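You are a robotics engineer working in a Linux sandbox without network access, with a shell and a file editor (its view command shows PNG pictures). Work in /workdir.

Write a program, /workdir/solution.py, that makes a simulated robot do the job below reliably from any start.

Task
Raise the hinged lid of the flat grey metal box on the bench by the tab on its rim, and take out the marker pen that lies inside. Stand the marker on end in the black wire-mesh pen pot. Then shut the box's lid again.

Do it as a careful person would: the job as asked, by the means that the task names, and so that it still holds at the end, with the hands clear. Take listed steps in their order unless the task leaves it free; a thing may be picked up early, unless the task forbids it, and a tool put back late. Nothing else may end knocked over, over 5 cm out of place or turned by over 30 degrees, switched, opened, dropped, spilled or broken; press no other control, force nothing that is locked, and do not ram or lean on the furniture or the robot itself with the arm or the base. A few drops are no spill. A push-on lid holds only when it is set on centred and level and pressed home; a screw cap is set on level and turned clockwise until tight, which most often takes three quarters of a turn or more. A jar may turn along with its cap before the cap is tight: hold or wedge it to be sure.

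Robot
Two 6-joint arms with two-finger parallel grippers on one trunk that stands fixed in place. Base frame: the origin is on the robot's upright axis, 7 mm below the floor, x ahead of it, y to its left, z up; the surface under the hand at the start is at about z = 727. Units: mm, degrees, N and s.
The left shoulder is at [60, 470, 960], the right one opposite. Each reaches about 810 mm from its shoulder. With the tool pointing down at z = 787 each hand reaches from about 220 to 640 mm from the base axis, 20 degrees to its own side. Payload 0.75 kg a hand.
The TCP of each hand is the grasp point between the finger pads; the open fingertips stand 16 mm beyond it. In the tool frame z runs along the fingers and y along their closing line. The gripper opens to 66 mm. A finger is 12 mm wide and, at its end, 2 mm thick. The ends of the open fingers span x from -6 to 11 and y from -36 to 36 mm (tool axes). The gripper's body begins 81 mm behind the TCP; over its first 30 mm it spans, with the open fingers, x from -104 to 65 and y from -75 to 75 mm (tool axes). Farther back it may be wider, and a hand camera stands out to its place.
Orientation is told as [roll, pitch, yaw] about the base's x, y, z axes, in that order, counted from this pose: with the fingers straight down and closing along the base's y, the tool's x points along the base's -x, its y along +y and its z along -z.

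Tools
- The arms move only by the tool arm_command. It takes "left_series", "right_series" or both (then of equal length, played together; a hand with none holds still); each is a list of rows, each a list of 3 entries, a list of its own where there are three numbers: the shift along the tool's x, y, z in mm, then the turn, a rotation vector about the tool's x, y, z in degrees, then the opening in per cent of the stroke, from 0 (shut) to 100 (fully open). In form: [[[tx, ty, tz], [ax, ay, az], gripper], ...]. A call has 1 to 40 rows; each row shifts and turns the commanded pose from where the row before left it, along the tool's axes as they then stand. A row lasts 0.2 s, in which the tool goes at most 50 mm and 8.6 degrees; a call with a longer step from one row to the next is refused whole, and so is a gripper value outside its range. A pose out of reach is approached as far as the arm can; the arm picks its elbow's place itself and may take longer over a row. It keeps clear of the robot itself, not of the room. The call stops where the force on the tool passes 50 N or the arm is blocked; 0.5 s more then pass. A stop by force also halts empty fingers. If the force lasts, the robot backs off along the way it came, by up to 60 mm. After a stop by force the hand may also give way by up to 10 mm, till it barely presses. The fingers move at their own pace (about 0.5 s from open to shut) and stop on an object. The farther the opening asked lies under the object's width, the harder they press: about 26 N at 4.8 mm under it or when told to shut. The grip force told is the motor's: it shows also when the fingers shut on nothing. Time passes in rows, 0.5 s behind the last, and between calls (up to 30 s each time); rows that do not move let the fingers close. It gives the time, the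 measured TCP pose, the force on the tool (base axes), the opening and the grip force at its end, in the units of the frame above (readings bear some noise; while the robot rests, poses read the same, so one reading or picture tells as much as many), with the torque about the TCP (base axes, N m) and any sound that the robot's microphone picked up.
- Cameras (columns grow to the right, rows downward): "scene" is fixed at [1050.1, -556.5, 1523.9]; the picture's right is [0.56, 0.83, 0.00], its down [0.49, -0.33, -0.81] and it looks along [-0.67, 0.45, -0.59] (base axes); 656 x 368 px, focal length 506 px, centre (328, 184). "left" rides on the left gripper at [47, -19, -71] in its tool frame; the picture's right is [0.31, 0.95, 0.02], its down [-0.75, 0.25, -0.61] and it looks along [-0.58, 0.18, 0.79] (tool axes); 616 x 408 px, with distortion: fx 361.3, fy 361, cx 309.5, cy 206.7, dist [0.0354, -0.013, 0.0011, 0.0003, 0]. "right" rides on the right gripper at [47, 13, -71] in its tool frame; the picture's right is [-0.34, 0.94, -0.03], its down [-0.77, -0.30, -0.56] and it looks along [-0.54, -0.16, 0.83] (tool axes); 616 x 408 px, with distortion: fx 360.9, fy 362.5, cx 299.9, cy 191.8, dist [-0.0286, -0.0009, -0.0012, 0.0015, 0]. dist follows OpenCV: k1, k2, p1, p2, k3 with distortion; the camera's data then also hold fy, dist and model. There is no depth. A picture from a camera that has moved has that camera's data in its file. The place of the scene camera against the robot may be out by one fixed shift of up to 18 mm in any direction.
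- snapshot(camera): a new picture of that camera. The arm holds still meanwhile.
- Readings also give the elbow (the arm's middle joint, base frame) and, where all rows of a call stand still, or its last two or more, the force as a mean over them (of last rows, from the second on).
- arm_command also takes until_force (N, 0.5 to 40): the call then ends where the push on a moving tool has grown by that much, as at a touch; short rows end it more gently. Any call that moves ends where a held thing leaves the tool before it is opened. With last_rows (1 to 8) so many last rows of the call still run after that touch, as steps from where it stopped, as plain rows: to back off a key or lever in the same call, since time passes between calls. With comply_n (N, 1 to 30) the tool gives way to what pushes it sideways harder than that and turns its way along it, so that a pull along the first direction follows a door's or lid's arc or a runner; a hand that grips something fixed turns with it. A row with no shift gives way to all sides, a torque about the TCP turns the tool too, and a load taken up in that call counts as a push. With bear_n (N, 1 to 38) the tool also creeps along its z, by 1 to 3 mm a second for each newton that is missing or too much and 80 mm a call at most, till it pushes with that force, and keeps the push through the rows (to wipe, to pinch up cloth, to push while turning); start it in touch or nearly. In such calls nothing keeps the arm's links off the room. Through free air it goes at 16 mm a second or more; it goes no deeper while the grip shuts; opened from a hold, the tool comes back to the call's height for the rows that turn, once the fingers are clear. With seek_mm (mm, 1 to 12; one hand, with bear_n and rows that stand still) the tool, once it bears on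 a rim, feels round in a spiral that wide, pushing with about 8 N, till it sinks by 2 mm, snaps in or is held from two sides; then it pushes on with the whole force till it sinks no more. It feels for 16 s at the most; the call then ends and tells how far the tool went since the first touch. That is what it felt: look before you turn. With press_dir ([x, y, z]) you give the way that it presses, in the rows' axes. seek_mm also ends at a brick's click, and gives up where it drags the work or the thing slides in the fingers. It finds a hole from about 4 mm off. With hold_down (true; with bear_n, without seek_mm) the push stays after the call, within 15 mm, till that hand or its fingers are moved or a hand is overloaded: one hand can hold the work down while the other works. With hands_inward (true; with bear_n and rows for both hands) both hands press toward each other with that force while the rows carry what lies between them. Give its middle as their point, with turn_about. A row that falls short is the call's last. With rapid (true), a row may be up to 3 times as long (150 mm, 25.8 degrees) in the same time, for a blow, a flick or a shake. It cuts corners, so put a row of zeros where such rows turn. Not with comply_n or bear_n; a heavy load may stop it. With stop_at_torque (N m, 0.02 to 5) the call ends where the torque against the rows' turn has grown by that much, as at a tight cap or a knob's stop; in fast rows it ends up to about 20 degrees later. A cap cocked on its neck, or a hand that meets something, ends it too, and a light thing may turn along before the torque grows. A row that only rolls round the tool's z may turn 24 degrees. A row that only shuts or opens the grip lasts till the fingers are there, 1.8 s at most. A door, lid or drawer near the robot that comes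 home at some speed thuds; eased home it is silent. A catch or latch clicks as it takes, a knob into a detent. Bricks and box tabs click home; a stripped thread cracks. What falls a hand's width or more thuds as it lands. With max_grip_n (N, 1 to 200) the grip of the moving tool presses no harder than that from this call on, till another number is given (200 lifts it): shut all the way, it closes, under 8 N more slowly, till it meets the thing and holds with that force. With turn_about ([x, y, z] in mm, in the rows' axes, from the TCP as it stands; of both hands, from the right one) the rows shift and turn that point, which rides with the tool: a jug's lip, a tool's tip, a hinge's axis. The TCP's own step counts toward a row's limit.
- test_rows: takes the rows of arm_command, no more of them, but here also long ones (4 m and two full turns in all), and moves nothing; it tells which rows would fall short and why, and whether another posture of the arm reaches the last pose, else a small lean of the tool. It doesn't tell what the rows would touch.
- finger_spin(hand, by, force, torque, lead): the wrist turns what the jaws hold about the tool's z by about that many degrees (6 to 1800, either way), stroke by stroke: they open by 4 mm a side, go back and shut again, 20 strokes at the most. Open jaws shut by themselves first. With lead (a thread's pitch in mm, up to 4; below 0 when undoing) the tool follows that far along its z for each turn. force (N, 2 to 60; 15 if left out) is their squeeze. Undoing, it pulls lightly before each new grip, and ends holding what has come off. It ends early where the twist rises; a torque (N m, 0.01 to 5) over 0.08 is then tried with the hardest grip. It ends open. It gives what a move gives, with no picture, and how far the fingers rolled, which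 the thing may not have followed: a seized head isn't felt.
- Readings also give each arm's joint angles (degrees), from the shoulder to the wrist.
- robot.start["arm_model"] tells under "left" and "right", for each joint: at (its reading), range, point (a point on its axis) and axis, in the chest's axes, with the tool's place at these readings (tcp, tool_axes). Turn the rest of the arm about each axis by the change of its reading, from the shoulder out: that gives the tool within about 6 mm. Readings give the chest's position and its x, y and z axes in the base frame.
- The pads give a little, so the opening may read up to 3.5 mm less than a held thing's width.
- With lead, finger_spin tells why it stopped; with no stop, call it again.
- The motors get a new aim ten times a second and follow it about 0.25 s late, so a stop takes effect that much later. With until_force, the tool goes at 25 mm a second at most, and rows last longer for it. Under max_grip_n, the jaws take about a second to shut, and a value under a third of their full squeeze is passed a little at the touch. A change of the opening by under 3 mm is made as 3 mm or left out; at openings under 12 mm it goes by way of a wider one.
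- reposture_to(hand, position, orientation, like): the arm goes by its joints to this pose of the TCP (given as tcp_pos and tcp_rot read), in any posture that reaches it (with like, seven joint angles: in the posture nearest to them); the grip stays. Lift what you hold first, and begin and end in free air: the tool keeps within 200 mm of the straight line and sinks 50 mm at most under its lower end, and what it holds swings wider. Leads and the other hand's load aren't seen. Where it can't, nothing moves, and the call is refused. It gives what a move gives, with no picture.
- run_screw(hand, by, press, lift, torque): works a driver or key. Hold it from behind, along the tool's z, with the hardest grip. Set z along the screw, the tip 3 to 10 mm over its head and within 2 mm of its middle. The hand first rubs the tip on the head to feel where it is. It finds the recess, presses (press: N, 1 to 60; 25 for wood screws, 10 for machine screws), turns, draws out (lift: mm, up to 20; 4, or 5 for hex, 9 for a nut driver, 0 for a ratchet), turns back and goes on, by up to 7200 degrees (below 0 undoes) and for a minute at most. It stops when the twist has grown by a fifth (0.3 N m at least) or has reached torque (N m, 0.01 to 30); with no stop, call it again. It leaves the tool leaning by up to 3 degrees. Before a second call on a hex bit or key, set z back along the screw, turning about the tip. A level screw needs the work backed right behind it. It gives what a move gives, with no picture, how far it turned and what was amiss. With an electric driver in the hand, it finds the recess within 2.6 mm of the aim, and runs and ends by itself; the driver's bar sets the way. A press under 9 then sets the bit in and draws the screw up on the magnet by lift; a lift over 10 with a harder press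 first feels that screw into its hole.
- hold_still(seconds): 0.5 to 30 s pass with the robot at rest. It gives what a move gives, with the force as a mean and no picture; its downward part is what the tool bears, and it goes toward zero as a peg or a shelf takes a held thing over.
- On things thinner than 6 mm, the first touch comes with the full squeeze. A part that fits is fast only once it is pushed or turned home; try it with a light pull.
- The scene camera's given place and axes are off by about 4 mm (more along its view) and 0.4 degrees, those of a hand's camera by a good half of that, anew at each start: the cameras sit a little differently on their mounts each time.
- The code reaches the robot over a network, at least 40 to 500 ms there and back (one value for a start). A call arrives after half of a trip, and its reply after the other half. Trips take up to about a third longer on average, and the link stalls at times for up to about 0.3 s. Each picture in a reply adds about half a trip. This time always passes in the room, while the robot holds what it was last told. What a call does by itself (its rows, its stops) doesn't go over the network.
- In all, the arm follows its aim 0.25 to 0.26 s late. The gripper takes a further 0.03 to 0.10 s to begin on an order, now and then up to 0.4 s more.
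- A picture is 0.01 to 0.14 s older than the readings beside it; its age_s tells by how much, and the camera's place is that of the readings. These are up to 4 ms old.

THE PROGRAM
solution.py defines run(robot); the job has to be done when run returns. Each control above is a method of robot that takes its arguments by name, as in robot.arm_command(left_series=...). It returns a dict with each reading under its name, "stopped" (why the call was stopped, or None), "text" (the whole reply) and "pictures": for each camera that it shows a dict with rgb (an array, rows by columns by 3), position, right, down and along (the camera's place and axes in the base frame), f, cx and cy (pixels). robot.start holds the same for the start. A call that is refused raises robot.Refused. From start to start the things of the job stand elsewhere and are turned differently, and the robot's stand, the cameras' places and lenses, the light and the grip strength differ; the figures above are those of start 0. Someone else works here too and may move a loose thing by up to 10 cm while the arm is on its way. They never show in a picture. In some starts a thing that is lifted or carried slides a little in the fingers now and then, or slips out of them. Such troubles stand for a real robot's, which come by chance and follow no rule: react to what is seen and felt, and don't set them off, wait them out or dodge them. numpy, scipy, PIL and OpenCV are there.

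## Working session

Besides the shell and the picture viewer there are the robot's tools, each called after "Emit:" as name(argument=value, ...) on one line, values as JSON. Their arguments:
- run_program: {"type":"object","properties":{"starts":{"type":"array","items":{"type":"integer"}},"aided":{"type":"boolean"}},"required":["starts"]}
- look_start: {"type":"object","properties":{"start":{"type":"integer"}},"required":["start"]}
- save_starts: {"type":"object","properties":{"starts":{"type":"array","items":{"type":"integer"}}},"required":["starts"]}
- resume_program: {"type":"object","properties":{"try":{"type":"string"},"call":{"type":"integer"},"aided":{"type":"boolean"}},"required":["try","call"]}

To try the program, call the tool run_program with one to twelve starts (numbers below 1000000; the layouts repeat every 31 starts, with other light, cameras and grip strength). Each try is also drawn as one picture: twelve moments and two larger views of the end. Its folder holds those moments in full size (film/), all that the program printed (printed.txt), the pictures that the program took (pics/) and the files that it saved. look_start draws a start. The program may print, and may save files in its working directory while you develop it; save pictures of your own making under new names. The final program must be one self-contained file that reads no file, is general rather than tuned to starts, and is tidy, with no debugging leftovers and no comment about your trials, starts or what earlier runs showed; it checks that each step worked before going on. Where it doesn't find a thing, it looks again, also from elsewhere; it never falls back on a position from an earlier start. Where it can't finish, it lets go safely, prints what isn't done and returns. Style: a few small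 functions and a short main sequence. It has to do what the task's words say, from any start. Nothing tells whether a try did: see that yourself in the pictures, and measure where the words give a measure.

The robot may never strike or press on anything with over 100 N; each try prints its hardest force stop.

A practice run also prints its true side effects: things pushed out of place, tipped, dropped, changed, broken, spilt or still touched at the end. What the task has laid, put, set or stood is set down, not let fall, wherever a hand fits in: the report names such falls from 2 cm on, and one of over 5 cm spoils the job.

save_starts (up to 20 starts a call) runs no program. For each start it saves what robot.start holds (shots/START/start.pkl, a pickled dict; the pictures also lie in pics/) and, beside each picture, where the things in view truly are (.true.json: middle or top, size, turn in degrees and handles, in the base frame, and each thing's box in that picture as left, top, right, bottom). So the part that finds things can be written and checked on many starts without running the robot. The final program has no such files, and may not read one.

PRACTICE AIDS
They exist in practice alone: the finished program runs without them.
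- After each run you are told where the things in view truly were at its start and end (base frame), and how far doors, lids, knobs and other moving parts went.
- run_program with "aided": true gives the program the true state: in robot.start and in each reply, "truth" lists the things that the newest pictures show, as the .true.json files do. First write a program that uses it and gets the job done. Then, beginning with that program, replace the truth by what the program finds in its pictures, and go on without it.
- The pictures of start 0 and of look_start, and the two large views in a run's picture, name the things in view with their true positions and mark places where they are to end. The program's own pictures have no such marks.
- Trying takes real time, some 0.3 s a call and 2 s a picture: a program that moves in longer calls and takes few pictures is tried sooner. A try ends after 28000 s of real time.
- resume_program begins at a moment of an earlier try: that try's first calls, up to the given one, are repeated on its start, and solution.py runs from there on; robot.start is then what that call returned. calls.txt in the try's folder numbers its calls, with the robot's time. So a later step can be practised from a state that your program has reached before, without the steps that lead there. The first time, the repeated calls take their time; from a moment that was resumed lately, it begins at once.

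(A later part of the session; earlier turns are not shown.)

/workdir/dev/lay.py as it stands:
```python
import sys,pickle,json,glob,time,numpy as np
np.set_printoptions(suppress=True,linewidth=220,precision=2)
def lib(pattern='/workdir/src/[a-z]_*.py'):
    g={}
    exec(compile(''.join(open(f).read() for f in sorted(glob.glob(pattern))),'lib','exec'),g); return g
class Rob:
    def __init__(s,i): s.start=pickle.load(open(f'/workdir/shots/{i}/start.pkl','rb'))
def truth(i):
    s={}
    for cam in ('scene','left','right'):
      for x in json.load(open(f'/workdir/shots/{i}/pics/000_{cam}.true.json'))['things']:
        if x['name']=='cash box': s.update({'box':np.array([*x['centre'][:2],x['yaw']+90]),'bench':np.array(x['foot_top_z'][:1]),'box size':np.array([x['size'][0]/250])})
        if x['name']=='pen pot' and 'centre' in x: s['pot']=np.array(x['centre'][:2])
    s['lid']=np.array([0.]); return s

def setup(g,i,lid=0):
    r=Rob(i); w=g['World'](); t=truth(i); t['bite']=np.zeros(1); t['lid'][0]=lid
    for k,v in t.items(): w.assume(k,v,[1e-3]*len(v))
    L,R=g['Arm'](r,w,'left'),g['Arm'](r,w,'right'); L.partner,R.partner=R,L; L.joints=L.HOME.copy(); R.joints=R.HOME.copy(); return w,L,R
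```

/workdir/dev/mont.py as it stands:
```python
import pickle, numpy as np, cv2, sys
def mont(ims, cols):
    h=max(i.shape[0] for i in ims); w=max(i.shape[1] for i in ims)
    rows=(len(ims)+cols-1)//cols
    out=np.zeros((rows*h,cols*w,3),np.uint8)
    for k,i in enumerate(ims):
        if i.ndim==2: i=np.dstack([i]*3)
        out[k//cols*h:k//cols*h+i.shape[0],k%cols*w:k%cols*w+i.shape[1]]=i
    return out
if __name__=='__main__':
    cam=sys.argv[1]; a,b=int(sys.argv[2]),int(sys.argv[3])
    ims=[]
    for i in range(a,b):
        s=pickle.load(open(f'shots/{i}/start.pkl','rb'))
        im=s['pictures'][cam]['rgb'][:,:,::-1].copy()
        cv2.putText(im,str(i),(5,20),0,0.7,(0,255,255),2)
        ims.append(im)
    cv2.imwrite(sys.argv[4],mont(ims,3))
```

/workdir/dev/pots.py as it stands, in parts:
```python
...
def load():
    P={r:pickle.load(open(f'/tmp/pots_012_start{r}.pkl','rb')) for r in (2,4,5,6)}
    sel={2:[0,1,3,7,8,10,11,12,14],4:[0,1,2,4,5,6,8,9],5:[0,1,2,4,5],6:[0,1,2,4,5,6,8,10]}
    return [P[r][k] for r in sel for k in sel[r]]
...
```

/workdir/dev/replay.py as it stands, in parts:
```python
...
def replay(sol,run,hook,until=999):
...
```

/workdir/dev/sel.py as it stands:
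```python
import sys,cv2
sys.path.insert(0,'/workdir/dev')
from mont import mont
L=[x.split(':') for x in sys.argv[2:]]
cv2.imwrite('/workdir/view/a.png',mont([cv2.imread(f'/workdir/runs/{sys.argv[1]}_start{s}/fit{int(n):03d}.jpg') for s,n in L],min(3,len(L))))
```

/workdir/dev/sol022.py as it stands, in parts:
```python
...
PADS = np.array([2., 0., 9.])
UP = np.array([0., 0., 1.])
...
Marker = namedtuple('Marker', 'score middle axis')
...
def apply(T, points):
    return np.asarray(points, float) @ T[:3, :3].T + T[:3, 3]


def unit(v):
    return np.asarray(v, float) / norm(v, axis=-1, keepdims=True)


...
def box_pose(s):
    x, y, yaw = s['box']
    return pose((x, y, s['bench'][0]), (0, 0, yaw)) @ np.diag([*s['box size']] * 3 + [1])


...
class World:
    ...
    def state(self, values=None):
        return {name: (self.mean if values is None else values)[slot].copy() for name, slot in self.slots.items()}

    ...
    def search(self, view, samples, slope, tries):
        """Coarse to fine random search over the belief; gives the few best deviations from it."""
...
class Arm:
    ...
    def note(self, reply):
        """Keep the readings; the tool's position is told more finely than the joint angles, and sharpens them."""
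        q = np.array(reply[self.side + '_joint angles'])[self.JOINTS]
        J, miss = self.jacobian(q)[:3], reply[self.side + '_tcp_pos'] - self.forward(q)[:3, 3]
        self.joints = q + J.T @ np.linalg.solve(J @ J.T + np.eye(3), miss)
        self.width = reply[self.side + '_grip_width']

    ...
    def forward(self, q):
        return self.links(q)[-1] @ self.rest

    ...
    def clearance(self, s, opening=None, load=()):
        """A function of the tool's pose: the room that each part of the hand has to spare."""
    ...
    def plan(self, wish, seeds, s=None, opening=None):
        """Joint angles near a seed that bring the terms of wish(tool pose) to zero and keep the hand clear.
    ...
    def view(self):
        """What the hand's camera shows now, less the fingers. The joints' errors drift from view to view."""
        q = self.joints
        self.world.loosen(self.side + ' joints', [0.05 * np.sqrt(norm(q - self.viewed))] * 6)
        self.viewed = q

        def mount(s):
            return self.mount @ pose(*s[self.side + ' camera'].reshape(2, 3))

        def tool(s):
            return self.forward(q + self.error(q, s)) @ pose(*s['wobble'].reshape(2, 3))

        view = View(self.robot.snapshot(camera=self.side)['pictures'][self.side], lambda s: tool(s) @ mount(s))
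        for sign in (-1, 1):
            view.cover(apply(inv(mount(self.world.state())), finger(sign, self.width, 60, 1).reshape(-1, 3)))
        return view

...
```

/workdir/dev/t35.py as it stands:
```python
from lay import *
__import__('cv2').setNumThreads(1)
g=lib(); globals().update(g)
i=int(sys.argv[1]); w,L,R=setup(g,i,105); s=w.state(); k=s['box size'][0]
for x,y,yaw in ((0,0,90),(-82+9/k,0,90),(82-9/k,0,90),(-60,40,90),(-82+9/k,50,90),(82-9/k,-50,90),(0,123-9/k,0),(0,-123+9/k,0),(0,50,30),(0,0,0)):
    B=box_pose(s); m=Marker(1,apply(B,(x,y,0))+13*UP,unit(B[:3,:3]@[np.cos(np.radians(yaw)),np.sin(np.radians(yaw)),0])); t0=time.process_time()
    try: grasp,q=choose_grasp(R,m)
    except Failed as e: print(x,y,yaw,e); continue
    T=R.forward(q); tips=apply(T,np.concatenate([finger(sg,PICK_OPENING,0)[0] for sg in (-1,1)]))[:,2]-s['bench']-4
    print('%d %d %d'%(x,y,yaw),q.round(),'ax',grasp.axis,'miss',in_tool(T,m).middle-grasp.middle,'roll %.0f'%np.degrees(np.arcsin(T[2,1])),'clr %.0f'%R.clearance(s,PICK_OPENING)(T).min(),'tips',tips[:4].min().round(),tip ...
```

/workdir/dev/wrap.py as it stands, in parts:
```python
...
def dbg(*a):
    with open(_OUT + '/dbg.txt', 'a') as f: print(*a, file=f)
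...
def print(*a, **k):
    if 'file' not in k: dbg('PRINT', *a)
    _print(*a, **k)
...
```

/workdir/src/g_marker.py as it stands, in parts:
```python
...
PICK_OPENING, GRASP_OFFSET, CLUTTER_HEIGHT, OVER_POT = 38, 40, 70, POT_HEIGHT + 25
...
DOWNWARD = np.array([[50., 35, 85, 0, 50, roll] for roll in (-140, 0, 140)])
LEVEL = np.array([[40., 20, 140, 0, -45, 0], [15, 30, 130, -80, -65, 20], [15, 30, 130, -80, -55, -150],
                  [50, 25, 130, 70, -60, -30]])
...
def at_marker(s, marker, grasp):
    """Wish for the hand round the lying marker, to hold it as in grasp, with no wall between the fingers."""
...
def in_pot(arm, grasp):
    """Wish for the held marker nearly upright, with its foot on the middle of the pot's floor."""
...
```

View /workdir/view/a.png

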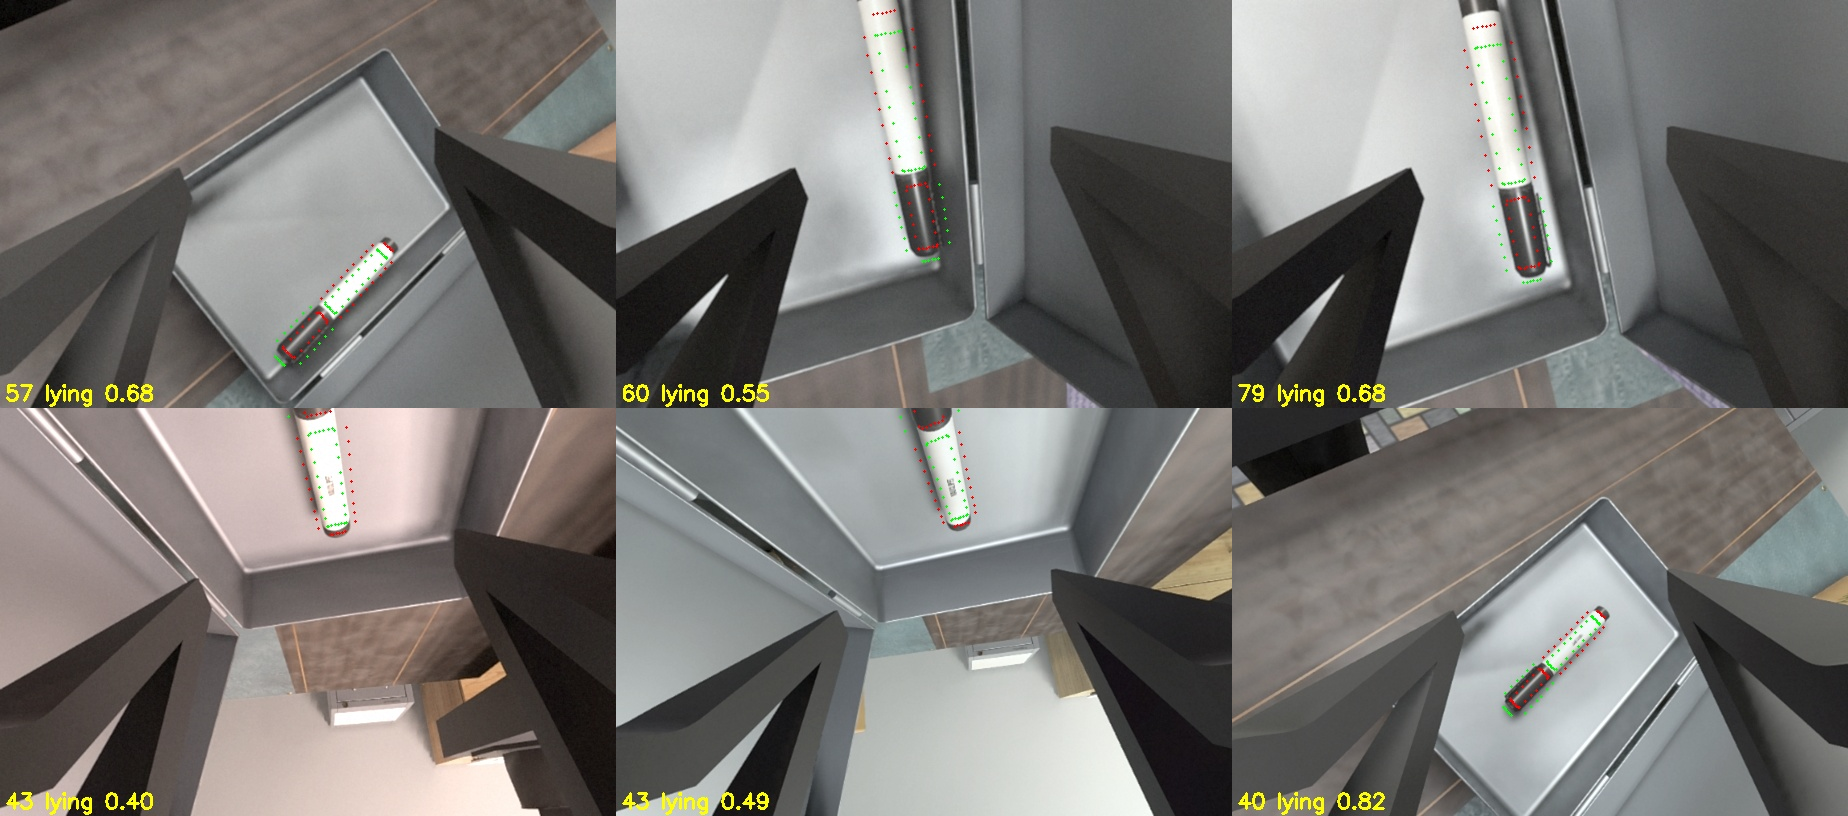

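```bash
cd /workdir && sed -E "s/NOTE \['[^']*stops so far[^']*'\] None//" runs/022_start15/dbg.txt | sed 's/, /,/g; s/\.0\b//g' | cut -c1-140 | grep -v lambda | awk '($1+0>=40 && $1+0<=50) || ($1+0>=130 && $1+0<=142)'; echo; for d in runs/02[0-2]_start*; do python3 - $d <<'PY'
import sys,re
L=open(sys.argv[1]+'/dbg.txt').read().split('\n') if __import__('os').path.exists(sys.argv[1]+'/dbg.txt') else []
for i,l in enumerate(L):
    if l.startswith('GRASP'):
        seq=[]
        for m in L[i+1:i+16]:
            if 'MARK' in m: seq.append('mz'+m.split('[')[1].split(',')[2].split(']')[0])
            r=re.search(r'right \d+ p \[(.*?)\].*F \[(.*?)\] w (\S+)',m)
            if r and seq:
                seq.append('%.0f/%s'%(float(r[1].split(',')[2]),r[2].split(',')[2].strip()))
                if float(r[3])<30: seq.append('w'+r[3]); break
            if 'PRINT' in m: break
        print(sys.argv[1][5:],l.split('] [')[1],*seq)
PY
done
```

```text
40 91.5 right 25 p [380.4,-22.3,937.8] q [41,37,68,43,74,51] F [-15,-15,-1] w 65.9 0.1
41 FIT 14 box 0.72 ok (0.60/21 0.67/29 0.72/33 0.76/37) [718.7] [426.5,72.8,-3] [0.989] [105]
41 MARK 15 lying 0.85 [427.2,72.7,731.7] [-0.05,-1,-0]
42 103.4 right 25 p [429.9,68.3,825.2] q [53,65,28,8,71,146] F [6,8,4] w 65.9 0
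43 FIT 16 pot 0.75 ok (0.75/53 0.75/53) [308.6,-294.8]
44 FIT 17 box 0.64 ok [718.2] [426.8,73.2,-3] [0.989] [105]
44 MARK 18 lying 0.82 [427.4,73.8,731.2] [-0.08,-1,-0]
45 108 right 9 p [421.8,19.9,748.5] q [50,59,56,12,52,138] F [11,14,-6] w 38.1 0.1
46 109 right 2 p [421.5,16.2,742.4] q [50,59,56,12,52,139] F [-13,-17,4] w 38.1 0.1
47 111 right 7 p [426.6,22,730.1] q [50,62,54,13,51,138] F [-11,-13,10] w 37.8 0
48 112.4 right 3 p [431.5,19.8,729.9] q [50,62,53,13,51,138] F [-15,-18,8] w 0 25.5
49 115.6 left 13 p [348,392.2,1144.2] q [15,-19,95,0,90,14] F [-8,4,-11] w 65.9 0.1
50 117 right 3 p [425.3,23.9,730] q [50,62,54,13,51,138] F [-4,-4,9] w 31.3 0.1
130 FIT 47 box 0.62 ok [715.5] [434,78.4,-2.3] [0.992] [105]
130 MARK 48 lying 0.67 [492.5,45.6,728.5] [-0.09,-1,-0]
131 359.1 right 8 p [489.1,-4.4,743.6] q [49,58,62,-9,36,146] F [5,5,4] w 38.1 0 
132 360.2 right 2 p [487.5,-3.9,739.4] q [49,58,61,-10,36,147] F [-17,-19,10] w 38.1 0.5 
133 362.2 right 7 p [492.5,3.7,739] q [49,59,60,-10,35,148] F [-20,-24,22] w 37.3 0.2 
134 364.2 right 7 p [492.1,3.4,739.1] q [49,59,60,-10,34,147] F [1,-1,18] w 37 0.2 
135 366.2 right 7 p [492.2,3.5,739] q [49,59,60,-10,34,147] F [-11,-16,19] w 37 0.1 
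136 367.6 right 3 p [487.9,4.9,736.2] q [50,60,60,-10,35,147] F [-14,-16,19] w 18.6 33.1 
137 371.5 right 16 p [491.2,-4,849.6] q [49,48,59,-8,48,145] F [10,11,-5] w 18.6 33.2 
138 380.3 right 40 p [303.6,-245.1,962.3] q [74,-6,143,97,-62,-39] F [6,11,-4] w 16.5 33.2 
139 381.3 right 2 p [298.3,-262.1,959.1] q [75,-7,144,100,-64,-45] F [6,11,-5] w 16.5 32.5 
140 386.9 left 25 p [244.5,-119.6,994.5] q [61,39,56,45,65,9] F [-11,22,-2] w 65.9 0 
141 FIT 49 pot 0.54 ok (0.54/27 0.59/32) [306.6,-292.1]
142 396 left 35 p [441.1,-103.1,1001.2] q [43,49,54,85,54,96] F [-6,4,3] w 65.9 0.1 

021_start10 -0.94, -0.0, -0.34 mz 741.5 760/5 745/10 745/10 w19.0
021_start11 -0.98, -0.0, -0.17 mz 736.1 764/-6 759/-1 743/5 743/4 w18.8
021_start13 -0.94, -0.0, -0.34 mz 741.3 766/-1 758/3 747/11 746/8 w0.0
021_start13 -0.94, -0.0, -0.34 mz 741.0 759/5 749/8 748/12 748/14 747/13 w17.8
021_start15 -0.94, -0.0, -0.34 mz 732.1 747/-9 745/4 730/12 730/9 w18.6
021_start15 -0.94, -0.0, -0.34 mz 731.6 752/-5 745/4 731/5 731/6 w16.5
021_start18 -0.77, -0.0, -0.64 mz 743.2 753/6 752/-10 760/-8 742/12 741/10 w19.1
021_start3 0.77, -0.0, -0.64 mz 735.5
021_start3 0.77, -0.0, -0.64 mz 736.2
021_start3 0.77, -0.0, -0.64 mz 736.8
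021_start3 0.77, -0.0, -0.64 mz 737.1
021_start3 0.77, -0.0, -0.64 mz 737.3
021_start3 0.77, -0.0, -0.64 mz 737.6
022_start10 -0.94, -0.0, -0.34 mz 743.3 761/6 745/11 745/9 w19.0
022_start10 -0.94, -0.0, -0.34 mz 743.2 764/5 745/6 745/7 w16.6
022_start15 -0.94, -0.0, -0.34 mz 731.2 748/-6 742/4 730/10 730/8 w0.0
022_start15 -0.98, -0.0, -0.17 mz 730.6 753/-5 746/6 743/9 743/19 743/26 743/23 741/-1 w26.2
022_start15 -0.94, -0.0, -0.34 mz 729.9 748/4 739/8 739/27 739/20 739/17
022_start15 -0.94, -0.0, -0.34 mz 729.3 751/6 739/7 739/22 739/23 739/21
022_start15 -0.94, -0.0, -0.34 mz 728.8 744/-1 739/8 739/22 739/24 739/23
022_start15 -0.94, -0.0, -0.34 mz 728.5 744/4 739/10 739/22 739/18 739/19 736/19 w18.6
022_start19 -0.94, -0.0, -0.34 mz 736.3 763/-4 745/7 746/7 w19.0
022_start20 -0.87, -0.0, -0.5 mz 730.3 764/4 754/4 758/0 742/12 742/12 w19.0
022_start21 0.77, -0.0, -0.64 mz 732.2 754/8 754/18 754/21 754/21 756/20 w0.0
022_start21 -0.87, -0.0, -0.5 mz 732.1 745/4 736/13 736/12 w17.6
022_start3 0.87, -0.0, -0.5 mz 735.0 753/7 737/7 737/7 w19.2
```

```bash
cd /workdir/dev && cat > t36.py <<'EOF'
from lay import *
__import__('cv2').setNumThreads(1)
g=lib(); globals().update(g)
w,L,R=setup(g,21,105); s=w.state(); print(s['box'],s['bench'],s['box size'])
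log=pickle.load(open('/workdir/runs/022_start21/log.pkl','rb'))
for n in (44,45,47):
    R.note(log[n][2]); T=R.forward(R.joints); print(n,T[:3,3],R.clearance(s,38)(T).round())
    print(apply(inv(box_pose(s))@T,R.body[:,:3]).round().tolist())
q=np.array([41.1,58.3,67,51.9,41.4,-91]); T=R.forward(q); print(T[:3,3],R.clearance(s,38)(T).round())
EOF
python3 t36.py
cat > t37.py <<'EOF'
from lay import *
__import__('cv2').setNumThreads(1)
g=lib(); globals().update(g)
for i in range(int(sys.argv[1]),31,2):
    w,L,R=setup(g,i,105); s=w.state(); B=box_pose(s); m=Marker(1,apply(B,(0,0,0))+13*UP,unit(B[:3,1])); out=[]
    for sl in [50,60,70,80,90,-50,-60,-70,-80]:
        slant=np.radians(sl); way = np.array([np.sin(slant), 0, np.cos(slant)])
        grasps = [Marker(1, PADS + GRASP_OFFSET * way, end * way) for end in (1, -1)]
        stand = R.plan(in_pot(R, grasps[0]), LEVEL, opening=30)
        pick=min(R.plan(at_marker(s, m, gr), DOWNWARD, opening=PICK_OPENING).cost for gr in grasps)
        out.append('%3.0f+%-4.0f'%(pick,stand.cost))
    print('%2d'%i,s['pot'].round(),*out)
EOF
(OMP_NUM_THREADS=1 python3 t37.py 0 > /tmp/a0 & OMP_NUM_THREADS=1 python3 t37.py 1 > /tmp/a1; wait); sort -n /tmp/a0 /tmp/a1
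```

```text
[435.  55.   5.] [720.] [1.05]
44 [443.69  22.49 753.81] [  8.  27.  26.  26.  26.   4.  15.  14.  14.  13.  70.  67.  34.  64.  73. -19.  23.  23.  16.  16.  36.  36.  25.  25.  50.  39.  33.  33.  47.  28.  44.  27.  43.  28.  36.  15.  22.  22.  16.  16.  36.  35.  24.
  24.  49.  49.  32.  32.  58.  39.  43.  40.  54.  27.  34.  29.]
[[66.0, -78.0, 106.0], [36.0, -80.0, 106.0], [6.0, -81.0, 105.0], [-23.0, -82.0, 105.0], [-53.0, -83.0, 105.0], [66.0, -93.0, 94.0], [37.0, -94.0, 94.0], [7.0, -96.0, 93.0], [-22.0, -97.0, 93.0], [-52.0, -98.0, 92.0], [4.0, -47.0, 172.0], [6.0, -78.0, 146.0], [7.0, -109.0, 123.0], [8.0, -133.0, 153.0], [8.0, -158.0, 182.0], [-9.0, -126.0, 56.0]]
45 [447.79  28.37 754.01] [  4.  26.  26.  25.  24.   0.  14.  13.  12.  12.  67.  66.  33.  62.  70. -20.  23.  23.  17.  17.  37.  37.  25.  25.  47.  35.  33.  33.  43.  24.  42.  23.  39.  26.  38.  11.  23.  22.  16.  16.  36.  36.  24.
  24.  49.  49.  32.  31.  62.  43.  42.  42.  58.  31.  39.  33.]
[[69.0, -75.0, 106.0], [39.0, -76.0, 105.0], [10.0, -77.0, 105.0], [-20.0, -78.0, 104.0], [-49.0, -79.0, 103.0], [70.0, -90.0, 94.0], [40.0, -90.0, 93.0], [11.0, -91.0, 92.0], [-19.0, -92.0, 91.0], [-48.0, -93.0, 91.0], [7.0, -44.0, 172.0], [9.0, -74.0, 145.0], [10.0, -105.0, 122.0], [11.0, -130.0, 151.0], [11.0, -155.0, 179.0], [-5.0, -121.0, 54.0]]
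47 [446.88  28.17 753.62] [  5.  27.  26.  25.  23.   1.  14.  13.  12.  11.  69.  66.  33.  62.  70. -21.  23.  23.  17.  17.  36.  37.  25.  25.  48.  36.  33.  33.  45.  25.  43.  23.  41.  27.  38.  12.  22.  22.  15.  15.  35.  35.  23.
  23.  48.  48.  31.  31.  61.  41.  42.  41.  56.  30.  39.  33.]
[[68.0, -74.0, 107.0], [38.0, -76.0, 106.0], [9.0, -77.0, 105.0], [-21.0, -78.0, 104.0], [-50.0, -80.0, 102.0], [69.0, -89.0, 94.0], [39.0, -90.0, 93.0], [10.0, -91.0, 92.0], [-20.0, -93.0, 91.0], [-49.0, -94.0, 90.0], [5.0, -44.0, 171.0], [7.0, -74.0, 145.0], [10.0, -105.0, 122.0], [10.0, -130.0, 151.0], [10.0, -155.0, 180.0], [-5.0, -122.0, 54.0]]
[448.54   6.64 740.43] [ 2. 14. 14. 14. 13. -2.  2.  2.  1.  1. 63. 54. 22. 54. 75. -6.  9.  9.  3.  3. 23. 23. 11. 11. 36. 36. 19. 19. 44. 25. 30. 24. 40. 15. 20. 13.  9.  9.  3.  3. 22. 22. 11. 11. 36. 36. 19. 19. 53. 42. 30. 30. 55. 31.
 20. 19.]
 0 [ 349. -207.]   2+0      1+0      0+0      4+3      1+40     7+3      6+4      1+8      1+105 
 1 [ 312. -215.]   2+0      1+0      0+0      4+3      0+44     6+3      6+4      1+8      1+105 
 2 [ 302. -258.]   2+0      1+0      3+0      0+4      3+51     3+3      5+4     34+8      1+105 
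 3 [ 389. -196.] 102+0     94+0     38+1      1+13     0+87     6+0      1+0      1+8      1+105 
 4 [399. -97.] 124+0     55+0     59+1     12+9     20+73    14+3     10+0      1+8      3+105 
 5 [ 338. -174.]   1+0      3+0      4+0      4+5     16+51     1+3      3+5      2+8      5+105 
 6 [ 376. -206.] 129+0     63+0     58+1      5+11     0+79    29+0     11+0      1+8      1+105 
 7 [ 333. -219.]   2+0      1+0      0+0     17+4      1+48    14+3     12+4      1+8      1+105 
 8 [ 326. -153.]  30+0      9+0      0+0      1+3     24+38    12+3      7+5      0+8      2+105 
 9 [ 264. -112.]   2+0      3+0      7+0     41+4     53+48    20+3     26+4     10+8     40+105 
10 [ 252. -333.]   2+1      1+1      0+1      4+5      4+55    17+4     14+1      1+8      1+105 
11 [ 386. -222.] 146+0     91+0     39+0      0+3      0+40    19+0      8+0      1+8      0+105 
12 [ 318. -370.]   3+0      1+0      0+0      0+4      4+51    34+0     19+1      1+8      1+105 
13 [ 360. -224.]   2+0      0+0      0+0      0+3      2+45     2+3      1+4      0+8      0+105 
14 [ 403. -152.]  78+0     49+0     22+1      2+9      1+73     8+0     14+0      1+8      0+105 
15 [ 305. -288.]   1+0      0+0      0+1      7+5     19+54     4+3      6+4     20+8      4+105 
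16 [ 275. -313.]   3+0      1+1      0+1      0+9      0+67     8+3     12+1      1+8      0+105 
17 [ 304. -280.]   2+0      1+0      3+0      0+3      0+43     4+3      4+4      1+8      0+105 
18 [ 346. -248.]   1+0      1+0     56+0     51+4     49+49    30+3     22+4      4+8     49+105 
19 [ 271. -273.]   2+0      1+1      0+1      0+5      1+57    17+3     15+6      0+8      0+105 
20 [ 324. -206.]   1+0      0+0      4+0      2+8     19+71     1+3      2+4      2+8      3+105 
21 [ 269. -237.]   1+0      1+0      0+1     50+6     48+62    14+3     15+6      1+8      4+105 
22 [ 349. -157.]   1+0     34+0     29+0     32+3     89+40    37+3     33+5     28+8     34+105 
23 [ 328. -233.]   1+0     32+0     27+0     11+3     41+42     2+3     33+4      4+8     14+105 
24 [ 363. -229.]   1+0      1+0     21+0    114+7    297+68     3+3      9+4     34+8    134+105 
25 [ 244. -241.]   2+0      1+1      0+1      0+11     0+78     9+3     17+6      1+8      0+105 
26 [ 303. -194.]   3+0      1+0      0+1      0+7      0+68     2+3      1+5      1+8      0+105 
27 [ 277. -356.]   2+1      1+4      0+1      0+5      0+52    19+4     14+1      1+8      0+105 
28 [ 333. -282.]   2+0      2+0      2+1      0+8     14+70     1+3      1+0      1+8      1+105 
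29 [ 275. -371.]   3+1      1+3      0+1      0+3      0+34     6+4      4+1      0+8      0+105 
30 [ 422. -258.]   3+0      0+0      0+0      0+3      4+44    42+0     17+0      0+8      0+105 
```

```bash
cd /workdir && grep "FIT.*box\|T cash" runs/022_start21/dbg.txt | cut -c1-150 | head -20; python3 dev/sel.py 022 21:14 21:17 3:17
```

```text
   T cash box lid (-0.0, [525.0, 64.0, 776.0])
3 FIT 3 box 0.78 ok (0.78/59 0.78/59 0.53/36 0.54/37) [724.6] [439.9, 42.5, 5.5] [1.049] [0.0]
5 FIT 5 box 0.80 ok (0.80/58 0.81/59 0.56/33 0.58/34) [716.8] [439.2, 49.6, 5.3] [1.061] [-0.0]
7 FIT 6 box 0.80 ok (0.80/54 0.80/55 0.40/6 0.52/18) [719.4] [437.7, 49.8, 5.3] [1.06] [-0.0]
9 FIT 7 box 0.68 ok [719.5] [436.6, 49.8, 5.4] [1.061] [-0.0]
11 FIT 8 box 0.71 ok [719.0] [436.6, 49.9, 5.4] [1.061] [-0.0]
   T cash box lid (18.7, [525.0, 64.0, 776.0])
16 FIT 9 box 0.61 ok [719.1] [436.2, 50.1, 5.3] [1.061] [18.8]
   T cash box lid (41.1, [525.0, 64.0, 776.0])
20 FIT 10 box 0.40 REJ [719.1] [436.5, 50.1, 5.4] [1.061] [41.2]
   T cash box lid (69.7, [525.0, 64.0, 776.0])
25 FIT 11 box 0.63 ok [718.7] [436.2, 51.1, 5.2] [1.06] [69.4]
   T cash box lid (105.0, [525.0, 64.0, 776.0])
35 FIT 12 box 0.77 ok (0.74/24 0.79/30 0.77/67 0.78/68) [718.8] [436.4, 49.1, 5.3] [1.059] [105.0]
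40 FIT 14 box 0.75 ok (0.54/14 0.56/16 0.52/18 0.75/27) [719.1] [447.3, 11.1, 5.4] [1.058] [105.0]
43 FIT 17 box 0.56 ok [719.2] [446.8, 12.6, 5.0] [1.057] [105.0]
   T cash box lid (105.0, [524.0, 62.0, 776.0])
57 FIT 20 box 0.80 ok (0.56/17 0.63/27 0.69/27 0.80/42) [719.3] [446.7, 45.9, 4.9] [1.057] [105.0]
60 FIT 23 box 0.73 ok [719.1] [447.9, 46.5, 4.7] [1.058] [105.0]
   T cash box lid (105.0, [521.0, 61.0, 776.0])
```

View /workdir/view/a.png

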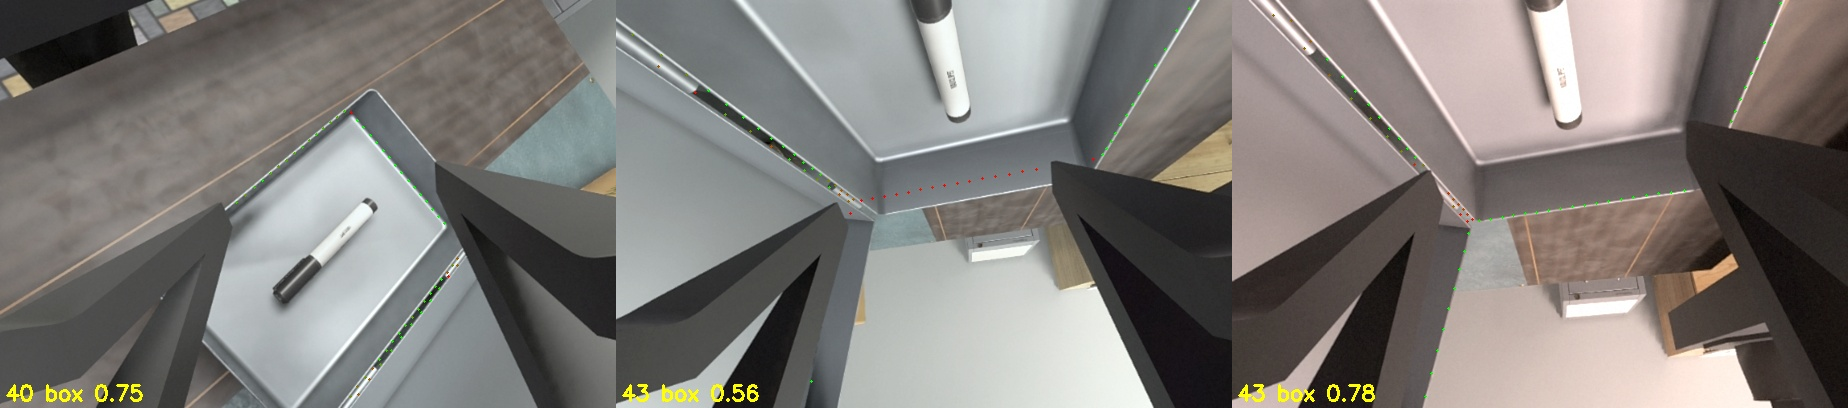

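```bash
cd /workdir/dev && ls; cat replay.py 2>/dev/null; for d in ../runs/02[0-2]_start*; do [ -f $d/dbg.txt ] && echo $(basename $d) $(grep "FIT.*box.*(" $d/dbg.txt | grep -v "^3 " | sed 's/.*(\(.*\)).*\] \[\(.*,.*,.*\)\] \[.*\] \[.*/\1/' | awk '{split($1,a,"/");split($2,b,"/");split($3,c,"/");split($4,d,"/"); if (b[2]+0>d[2]+0) printf "s%.2f/%.2f ",a[1],b[1]; else printf "o%.2f/%.2f ",c[1],d[1]}' | sed 's/0\././g'); done
```

```text
base0.py
brief.sh
build.sh
cal.pkl
cal2.pkl
calls.sh
ed.py
exp1.py
exp2.py
exp3.py
exp4.py
filt.py
fits.py
kin.py
lay.py
lead.py
leads.pkl
mont.py
pics.py
pots.py
replay.py
sel.py
show.sh
sol007.py
sol011.py
sol012.py
sol013.py
sol016.py
sol018.py
sol019.py
sol021.py
sol022.py
summ.py
t1.py
t10.py
t11.py
t12.py
t13.py
t14.py
t15.py
t16.py
t17.py
t18.py
t19.py
t2.py
t20.py
t21.py
t22.py
t23.py
t24.py
t25.py
t26.py
t27.py
t28.py
t29.py
t3.py
t30.py
t31.py
t32.py
t33.py
t34.py
t35.py
t36.py
t37.py
t4.py
t5.py
t6.py
t7.py
t8.py
t9.py
util.py
vis0.py
wrap.py
x_touch.py
z.py
from lay import *
import os
os.makedirs('/tmp/rp',exist_ok=True); os.environ['DEVOUT']='/tmp/rp'
class Stop(BaseException): pass
def replay(sol,run,hook,until=999):
    g={}; exec(open(sol).read(),g); ARMS={}; oi=g['Arm'].__init__
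    def ni(s,r,w,side): oi(s,r,w,side); ARMS[side]=s
    g['Arm'].__init__=ni
    class Replay:
        Refused=KeyError
        def __init__(s): s.log=pickle.load(open(f'/workdir/runs/{run}/log.pkl','rb')); s.start=s.log[0][2]; s.n=0
        def __getattr__(s,name):
            def call(**kw):
                if s.n: hook(g,ARMS,s.n,*s.log[s.n])
                s.n+=1
                if s.n>until: raise Stop
                return s.log[s.n][2]
            return call
    try: g['run'](Replay())
    except Stop: pass
    return g,ARMS
020_start11 s.71/.71 s.87/.87 o.72/.73
020_start7 s.71/.72 s.83/.83 o.76/.77
020_start8 s.80/.80 s.87/.87 o.69/.70
021_start10 s.85/.86 s.83/.84 o.78/.77 o.67/.70 o.74/.75 s.83/.83
021_start11 s.71/.72 s.87/.87 o.72/.72 o.76/.77 o.73/.72 s.74/.75
021_start13 s.70/.71 s.90/.90 o.72/.72 o.65/.68 o.65/.66 o.69/.71 s.78/.79
021_start15 s.75/.76 s.84/.85 o.78/.78 o.70/.75 o.72/.72 o.76/.76 s.80/.80
021_start18 s.79/.79 s.75/.75 o.75/.75 o.78/.82 o.68/.69 s.69/.69
021_start3 s.74/.74 s.79/.79 o.72/.72 o.66/.69 o.69/.69 o.70/.71 o.70/.70 o.72/.72 o.73/.73
022_start10 s.85/.86 s.83/.83 o.79/.79 o.70/.73 o.70/.70 o.75/.75 s.82/.82
022_start15 s.75/.76 s.84/.85 o.77/.78 o.72/.76 o.76/.77 o.77/.81 o.76/.77 o.76/.76 o.79/.79 o.75/.79 s.73/.73
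022_start19 s.69/.69 s.83/.83 o.70/.70 o.82/.82 o.74/.75 s.74/.75
022_start20 s.72/.73 s.85/.85 o.73/.75 o.75/.76 o.71/.72 s.72/.73
022_start21 s.80/.81 s.80/.80 o.77/.78 o.52/.75 o.69/.80 o.71/.72 s.77/.77
022_start3 s.74/.75 s.79/.79 o.73/.73 o.71/.76 o.67/.68 s.73/.73
```

```bash
cd /workdir/dev && cat > t38.py <<'EOF'
from replay import *
__import__('cv2').setNumThreads(1)
def hook(g,A,n,name,kw,r):
    if name=='snapshot' and n>35:
        w=A['right'].world; s=w.state(); sd=w.state(np.sqrt(np.diag(w.cov)))
        print(n,kw['camera'],'j',s['right joints'],sd['right joints'],'sag',s['right sag'],'cam',s['right camera'],'pot',s['pot'],sd['pot'],'box',s['box'],sd['box'])
replay(sys.argv[1],sys.argv[2],hook,int(sys.argv[3]))
EOF
tail -3 sol022.py | cut -c1-80; OMP_NUM_THREADS=1 python3 t38.py sol022.py 022_start21 62; grep "T pen" ../runs/022_start21/dbg.txt
```

```text
    except Exception: dbg(_tb.format_exc()); print(_tb.format_exc()[-400:])
    finally:
        if _OUT == '.': _pickle.dump(rec.log, open('log.pkl', 'wb'))
38 right j [-0.7 -0.3 -0.2 -0.7  0.8  0.6] [0.7 0.8 0.8 0.8 0.8 1.4] sag [ 0. -0. -0.  0. -0. -0.] cam [-0.9  1.2  0.  -0.1 -0.   0.1] pot [ 269.9 -243.9] [4.8 3.3] box [436.7  50.1   5.4] [5.  4.4 0.8]
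40 right j [-0.5 -0.7 -0.2 -0.1  0.7  1.3] [0.9 0.7 0.9 0.7 1.  1.2] sag [ 0.  -0.1 -0.  -0.  -0.  -0. ] cam [-0.9  1.2  0.  -0.  -0.   0.1] pot [ 270.8 -242.8] [4.6 3.1] box [447.3  11.1   5.4] [8.7 7.5 1.7]
42 scene j [-0.6 -0.7 -0.1 -0.2  0.7  1.3] [1.1 0.9 1.1 0.9 1.1 1.3] sag [ 0.  -0.1 -0.  -0.  -0.  -0. ] cam [-0.9  1.2  0.  -0.  -0.   0.1] pot [ 270.7 -243.2] [4.5 3. ] box [447.6  10.7   5.4] [8.5 7.4 1.7]
43 right j [-0.6 -0.3 -0.2 -0.1  0.5  1.1] [0.9 0.7 1.  0.6 1.1 1.2] sag [ 0.  -0.  -0.  -0.1 -0.   0. ] cam [-1.   1.2 -0.  -0.   0.   0.1] pot [ 271.6 -242.6] [4.2 2.9] box [446.8  12.6   5. ] [8.5 7.  1.5]
trying to stand the marker in the pot: the marker is not in the fingers
55 right j [-1.1 -0.2 -0.5 -0.2  1.3  1.4] [0.8 0.8 0.9 0.6 0.8 0.9] sag [ 0.  -0.  -0.1 -0.1 -0.   0. ] cam [-1.   1.2 -0.  -0.   0.   0.1] pot [ 271.8 -242.3] [4.1 2.9] box [447.4  11.    4.9] [7.3 6.4 1.4]
57 right j [-1.1 -0.5 -0.6 -0.2  1.3  1.3] [0.9 0.7 1.  0.4 0.9 0.9] sag [ 0.  -0.1 -0.1 -0.1 -0.   0. ] cam [-1.   1.2 -0.  -0.   0.1  0.1] pot [ 271.6 -242.3] [3.9 2.8] box [446.7  45.9   4.9] [9.  6.9 1.4]
59 scene j [-1.2 -0.5 -0.6 -0.2  1.3  1.3] [1.  0.9 1.1 0.6 1.1 1. ] sag [ 0.  -0.1 -0.1 -0.1 -0.   0. ] cam [-1.   1.2 -0.  -0.   0.1  0.1] pot [ 271.7 -242.3] [3.8 2.7] box [447.   45.8   4.8] [8.9 6.8 1.4]
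60 right j [-1.2 -0.3 -0.7 -0.1  0.9  1.2] [1.  0.7 1.1 0.6 0.9 0.9] sag [ 0.  -0.  -0.1 -0.1 -0.1  0. ] cam [-1.   1.3 -0.   0.   0.   0.1] pot [ 272.1 -242.1] [3.7 2.7] box [447.9  46.5   4.7] [8.6 6.7 1.3]
   T pen pot [269.0, -237.0, 769.0]
```

```bash
cd /workdir/dev && (OMP_NUM_THREADS=1 python3 t35.py 15 > /tmp/a0 & OMP_NUM_THREADS=1 python3 t35.py 11 > /tmp/a1; wait); cat /tmp/a0 /tmp/a1 | tr -s ' '
```

```text
0 0 90 [ 48. 55. 69. 32. 35. 119.] ax [0.87 0. 0.5 ] miss [ 0.01 -0. -0.02] roll 0 clr 3 tips 0.0 0.0 t3
-72 0 90 [ 49. 63. 53. 31. 63. 131.] ax [0.94 0. 0.34] miss [ -1.86 -17.08 6.31] roll -20 clr -3 tips 8.0 -6.0 t3
72 0 90 [ 53. 58. 63. -14. 31. 154.] ax [0.94 0. 0.34] miss [-1.91 15.53 6.4 ] roll 23 clr -3 tips -6.0 9.0 t3
-60 40 90 [ 52. 61. 57. 34. 47. 128.] ax [0.87 0. 0.5 ] miss [ -0.63 -12.6 1.58] roll -10 clr -4 tips 4.0 -3.0 t3
-72 50 90 [ 50. 63. 59. 53. 46. -66.] ax [-0.77 0. 0.64] miss [ 3.65 19.35 5.18] roll 18 clr -4 tips -5.0 7.0 t3
72 -50 90 [ 52. 55. 68. -19. 39. 158.] ax [0.98 0. 0.17] miss [-0.94 15.51 6.11] roll 21 clr -3 tips -6.0 9.0 t3
0 113.81632653061224 0 the marker lies out of reach
0 -113 0 [ 64. 63. 51. -25. 74. -105.] ax [0.94 0. 0.34] miss [-1.77 20.46 5.56] roll 16 clr -2 tips -4.0 6.0 t3
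0 50 30 [ 64. 62. 54. -22. 38. -126.] ax [0.87 0. 0.5 ] miss [-0.37 -4.97 0.01] roll -6 clr -4 tips 3.0 -2.0 t3
0 0 0 [ 64. 63. 51. -19. 51. -100.] ax [0.94 0. 0.34] miss [-0.2 -1.28 0.04] roll -10 clr -1 tips 4.0 -3.0 t3
0 0 90 [ 48. 50. 75. 8. 47. 140.] ax [0.98 0. 0.17] miss [ 0.02 -0.01 -0.27] roll -0 clr -1 tips 1.0 1.0 t2
-73 0 90 [ 47. 53. 70. 24. 63. 133.] ax [0.98 0. 0.17] miss [ -0.79 -16.57 5.47] roll -21 clr -3 tips 9.0 -5.0 t2
73 0 90 [ 50. 51. 77. -22. 35. 161.] ax [0.98 0. 0.17] miss [-0.8 16.07 5.59] roll 21 clr -3 tips -5.0 9.0 t2
-60 40 90 [ 51. 57. 62. 20. 62. 139.] ax [0.98 0. 0.17] miss [-0.3 -8.64 2.17] roll -14 clr -1 tips 6.0 -4.0 t2
-73 50 90 [ 50. 62. 53. 25. 70. 138.] ax [0.98 0. 0.17] miss [ -0.91 -15.91 6.46] roll -21 clr -3 tips 9.0 -6.0 t2
73 -50 90 [ 55. 63. 52. -30. 59. -13.] ax [-0.98 -0. -0.17] miss [ -0.3 -12.7 2.46] roll -26 clr -3 tips 11.0 -6.0 t2
0 114 0 [ 60. 63. 51. -1. 42. -112.] ax [0.98 0. 0.17] miss [ -0.81 -15.3 6.03] roll -22 clr -3 tips 9.0 -6.0 t2
0 -114 0 [ 58. 53. 73. -18. 71. -107.] ax [0.98 0. 0.17] miss [-0.8 15.74 5.89] roll 21 clr -3 tips -5.0 9.0 t2
0 50 30 [ 63. 52. 78. -36. 32. -112.] ax [0.87 0. 0.5 ] miss [ 0.01 -0.41 -0.08] roll -1 clr -2 tips 1.0 0.0 t2
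0 0 0 [ 63. 54. 69. -23. 53. -97.] ax [0.94 0. 0.34] miss [ 0.13 -0. -0.28] roll -0 clr -1 tips 1.0 1.0 t2
```

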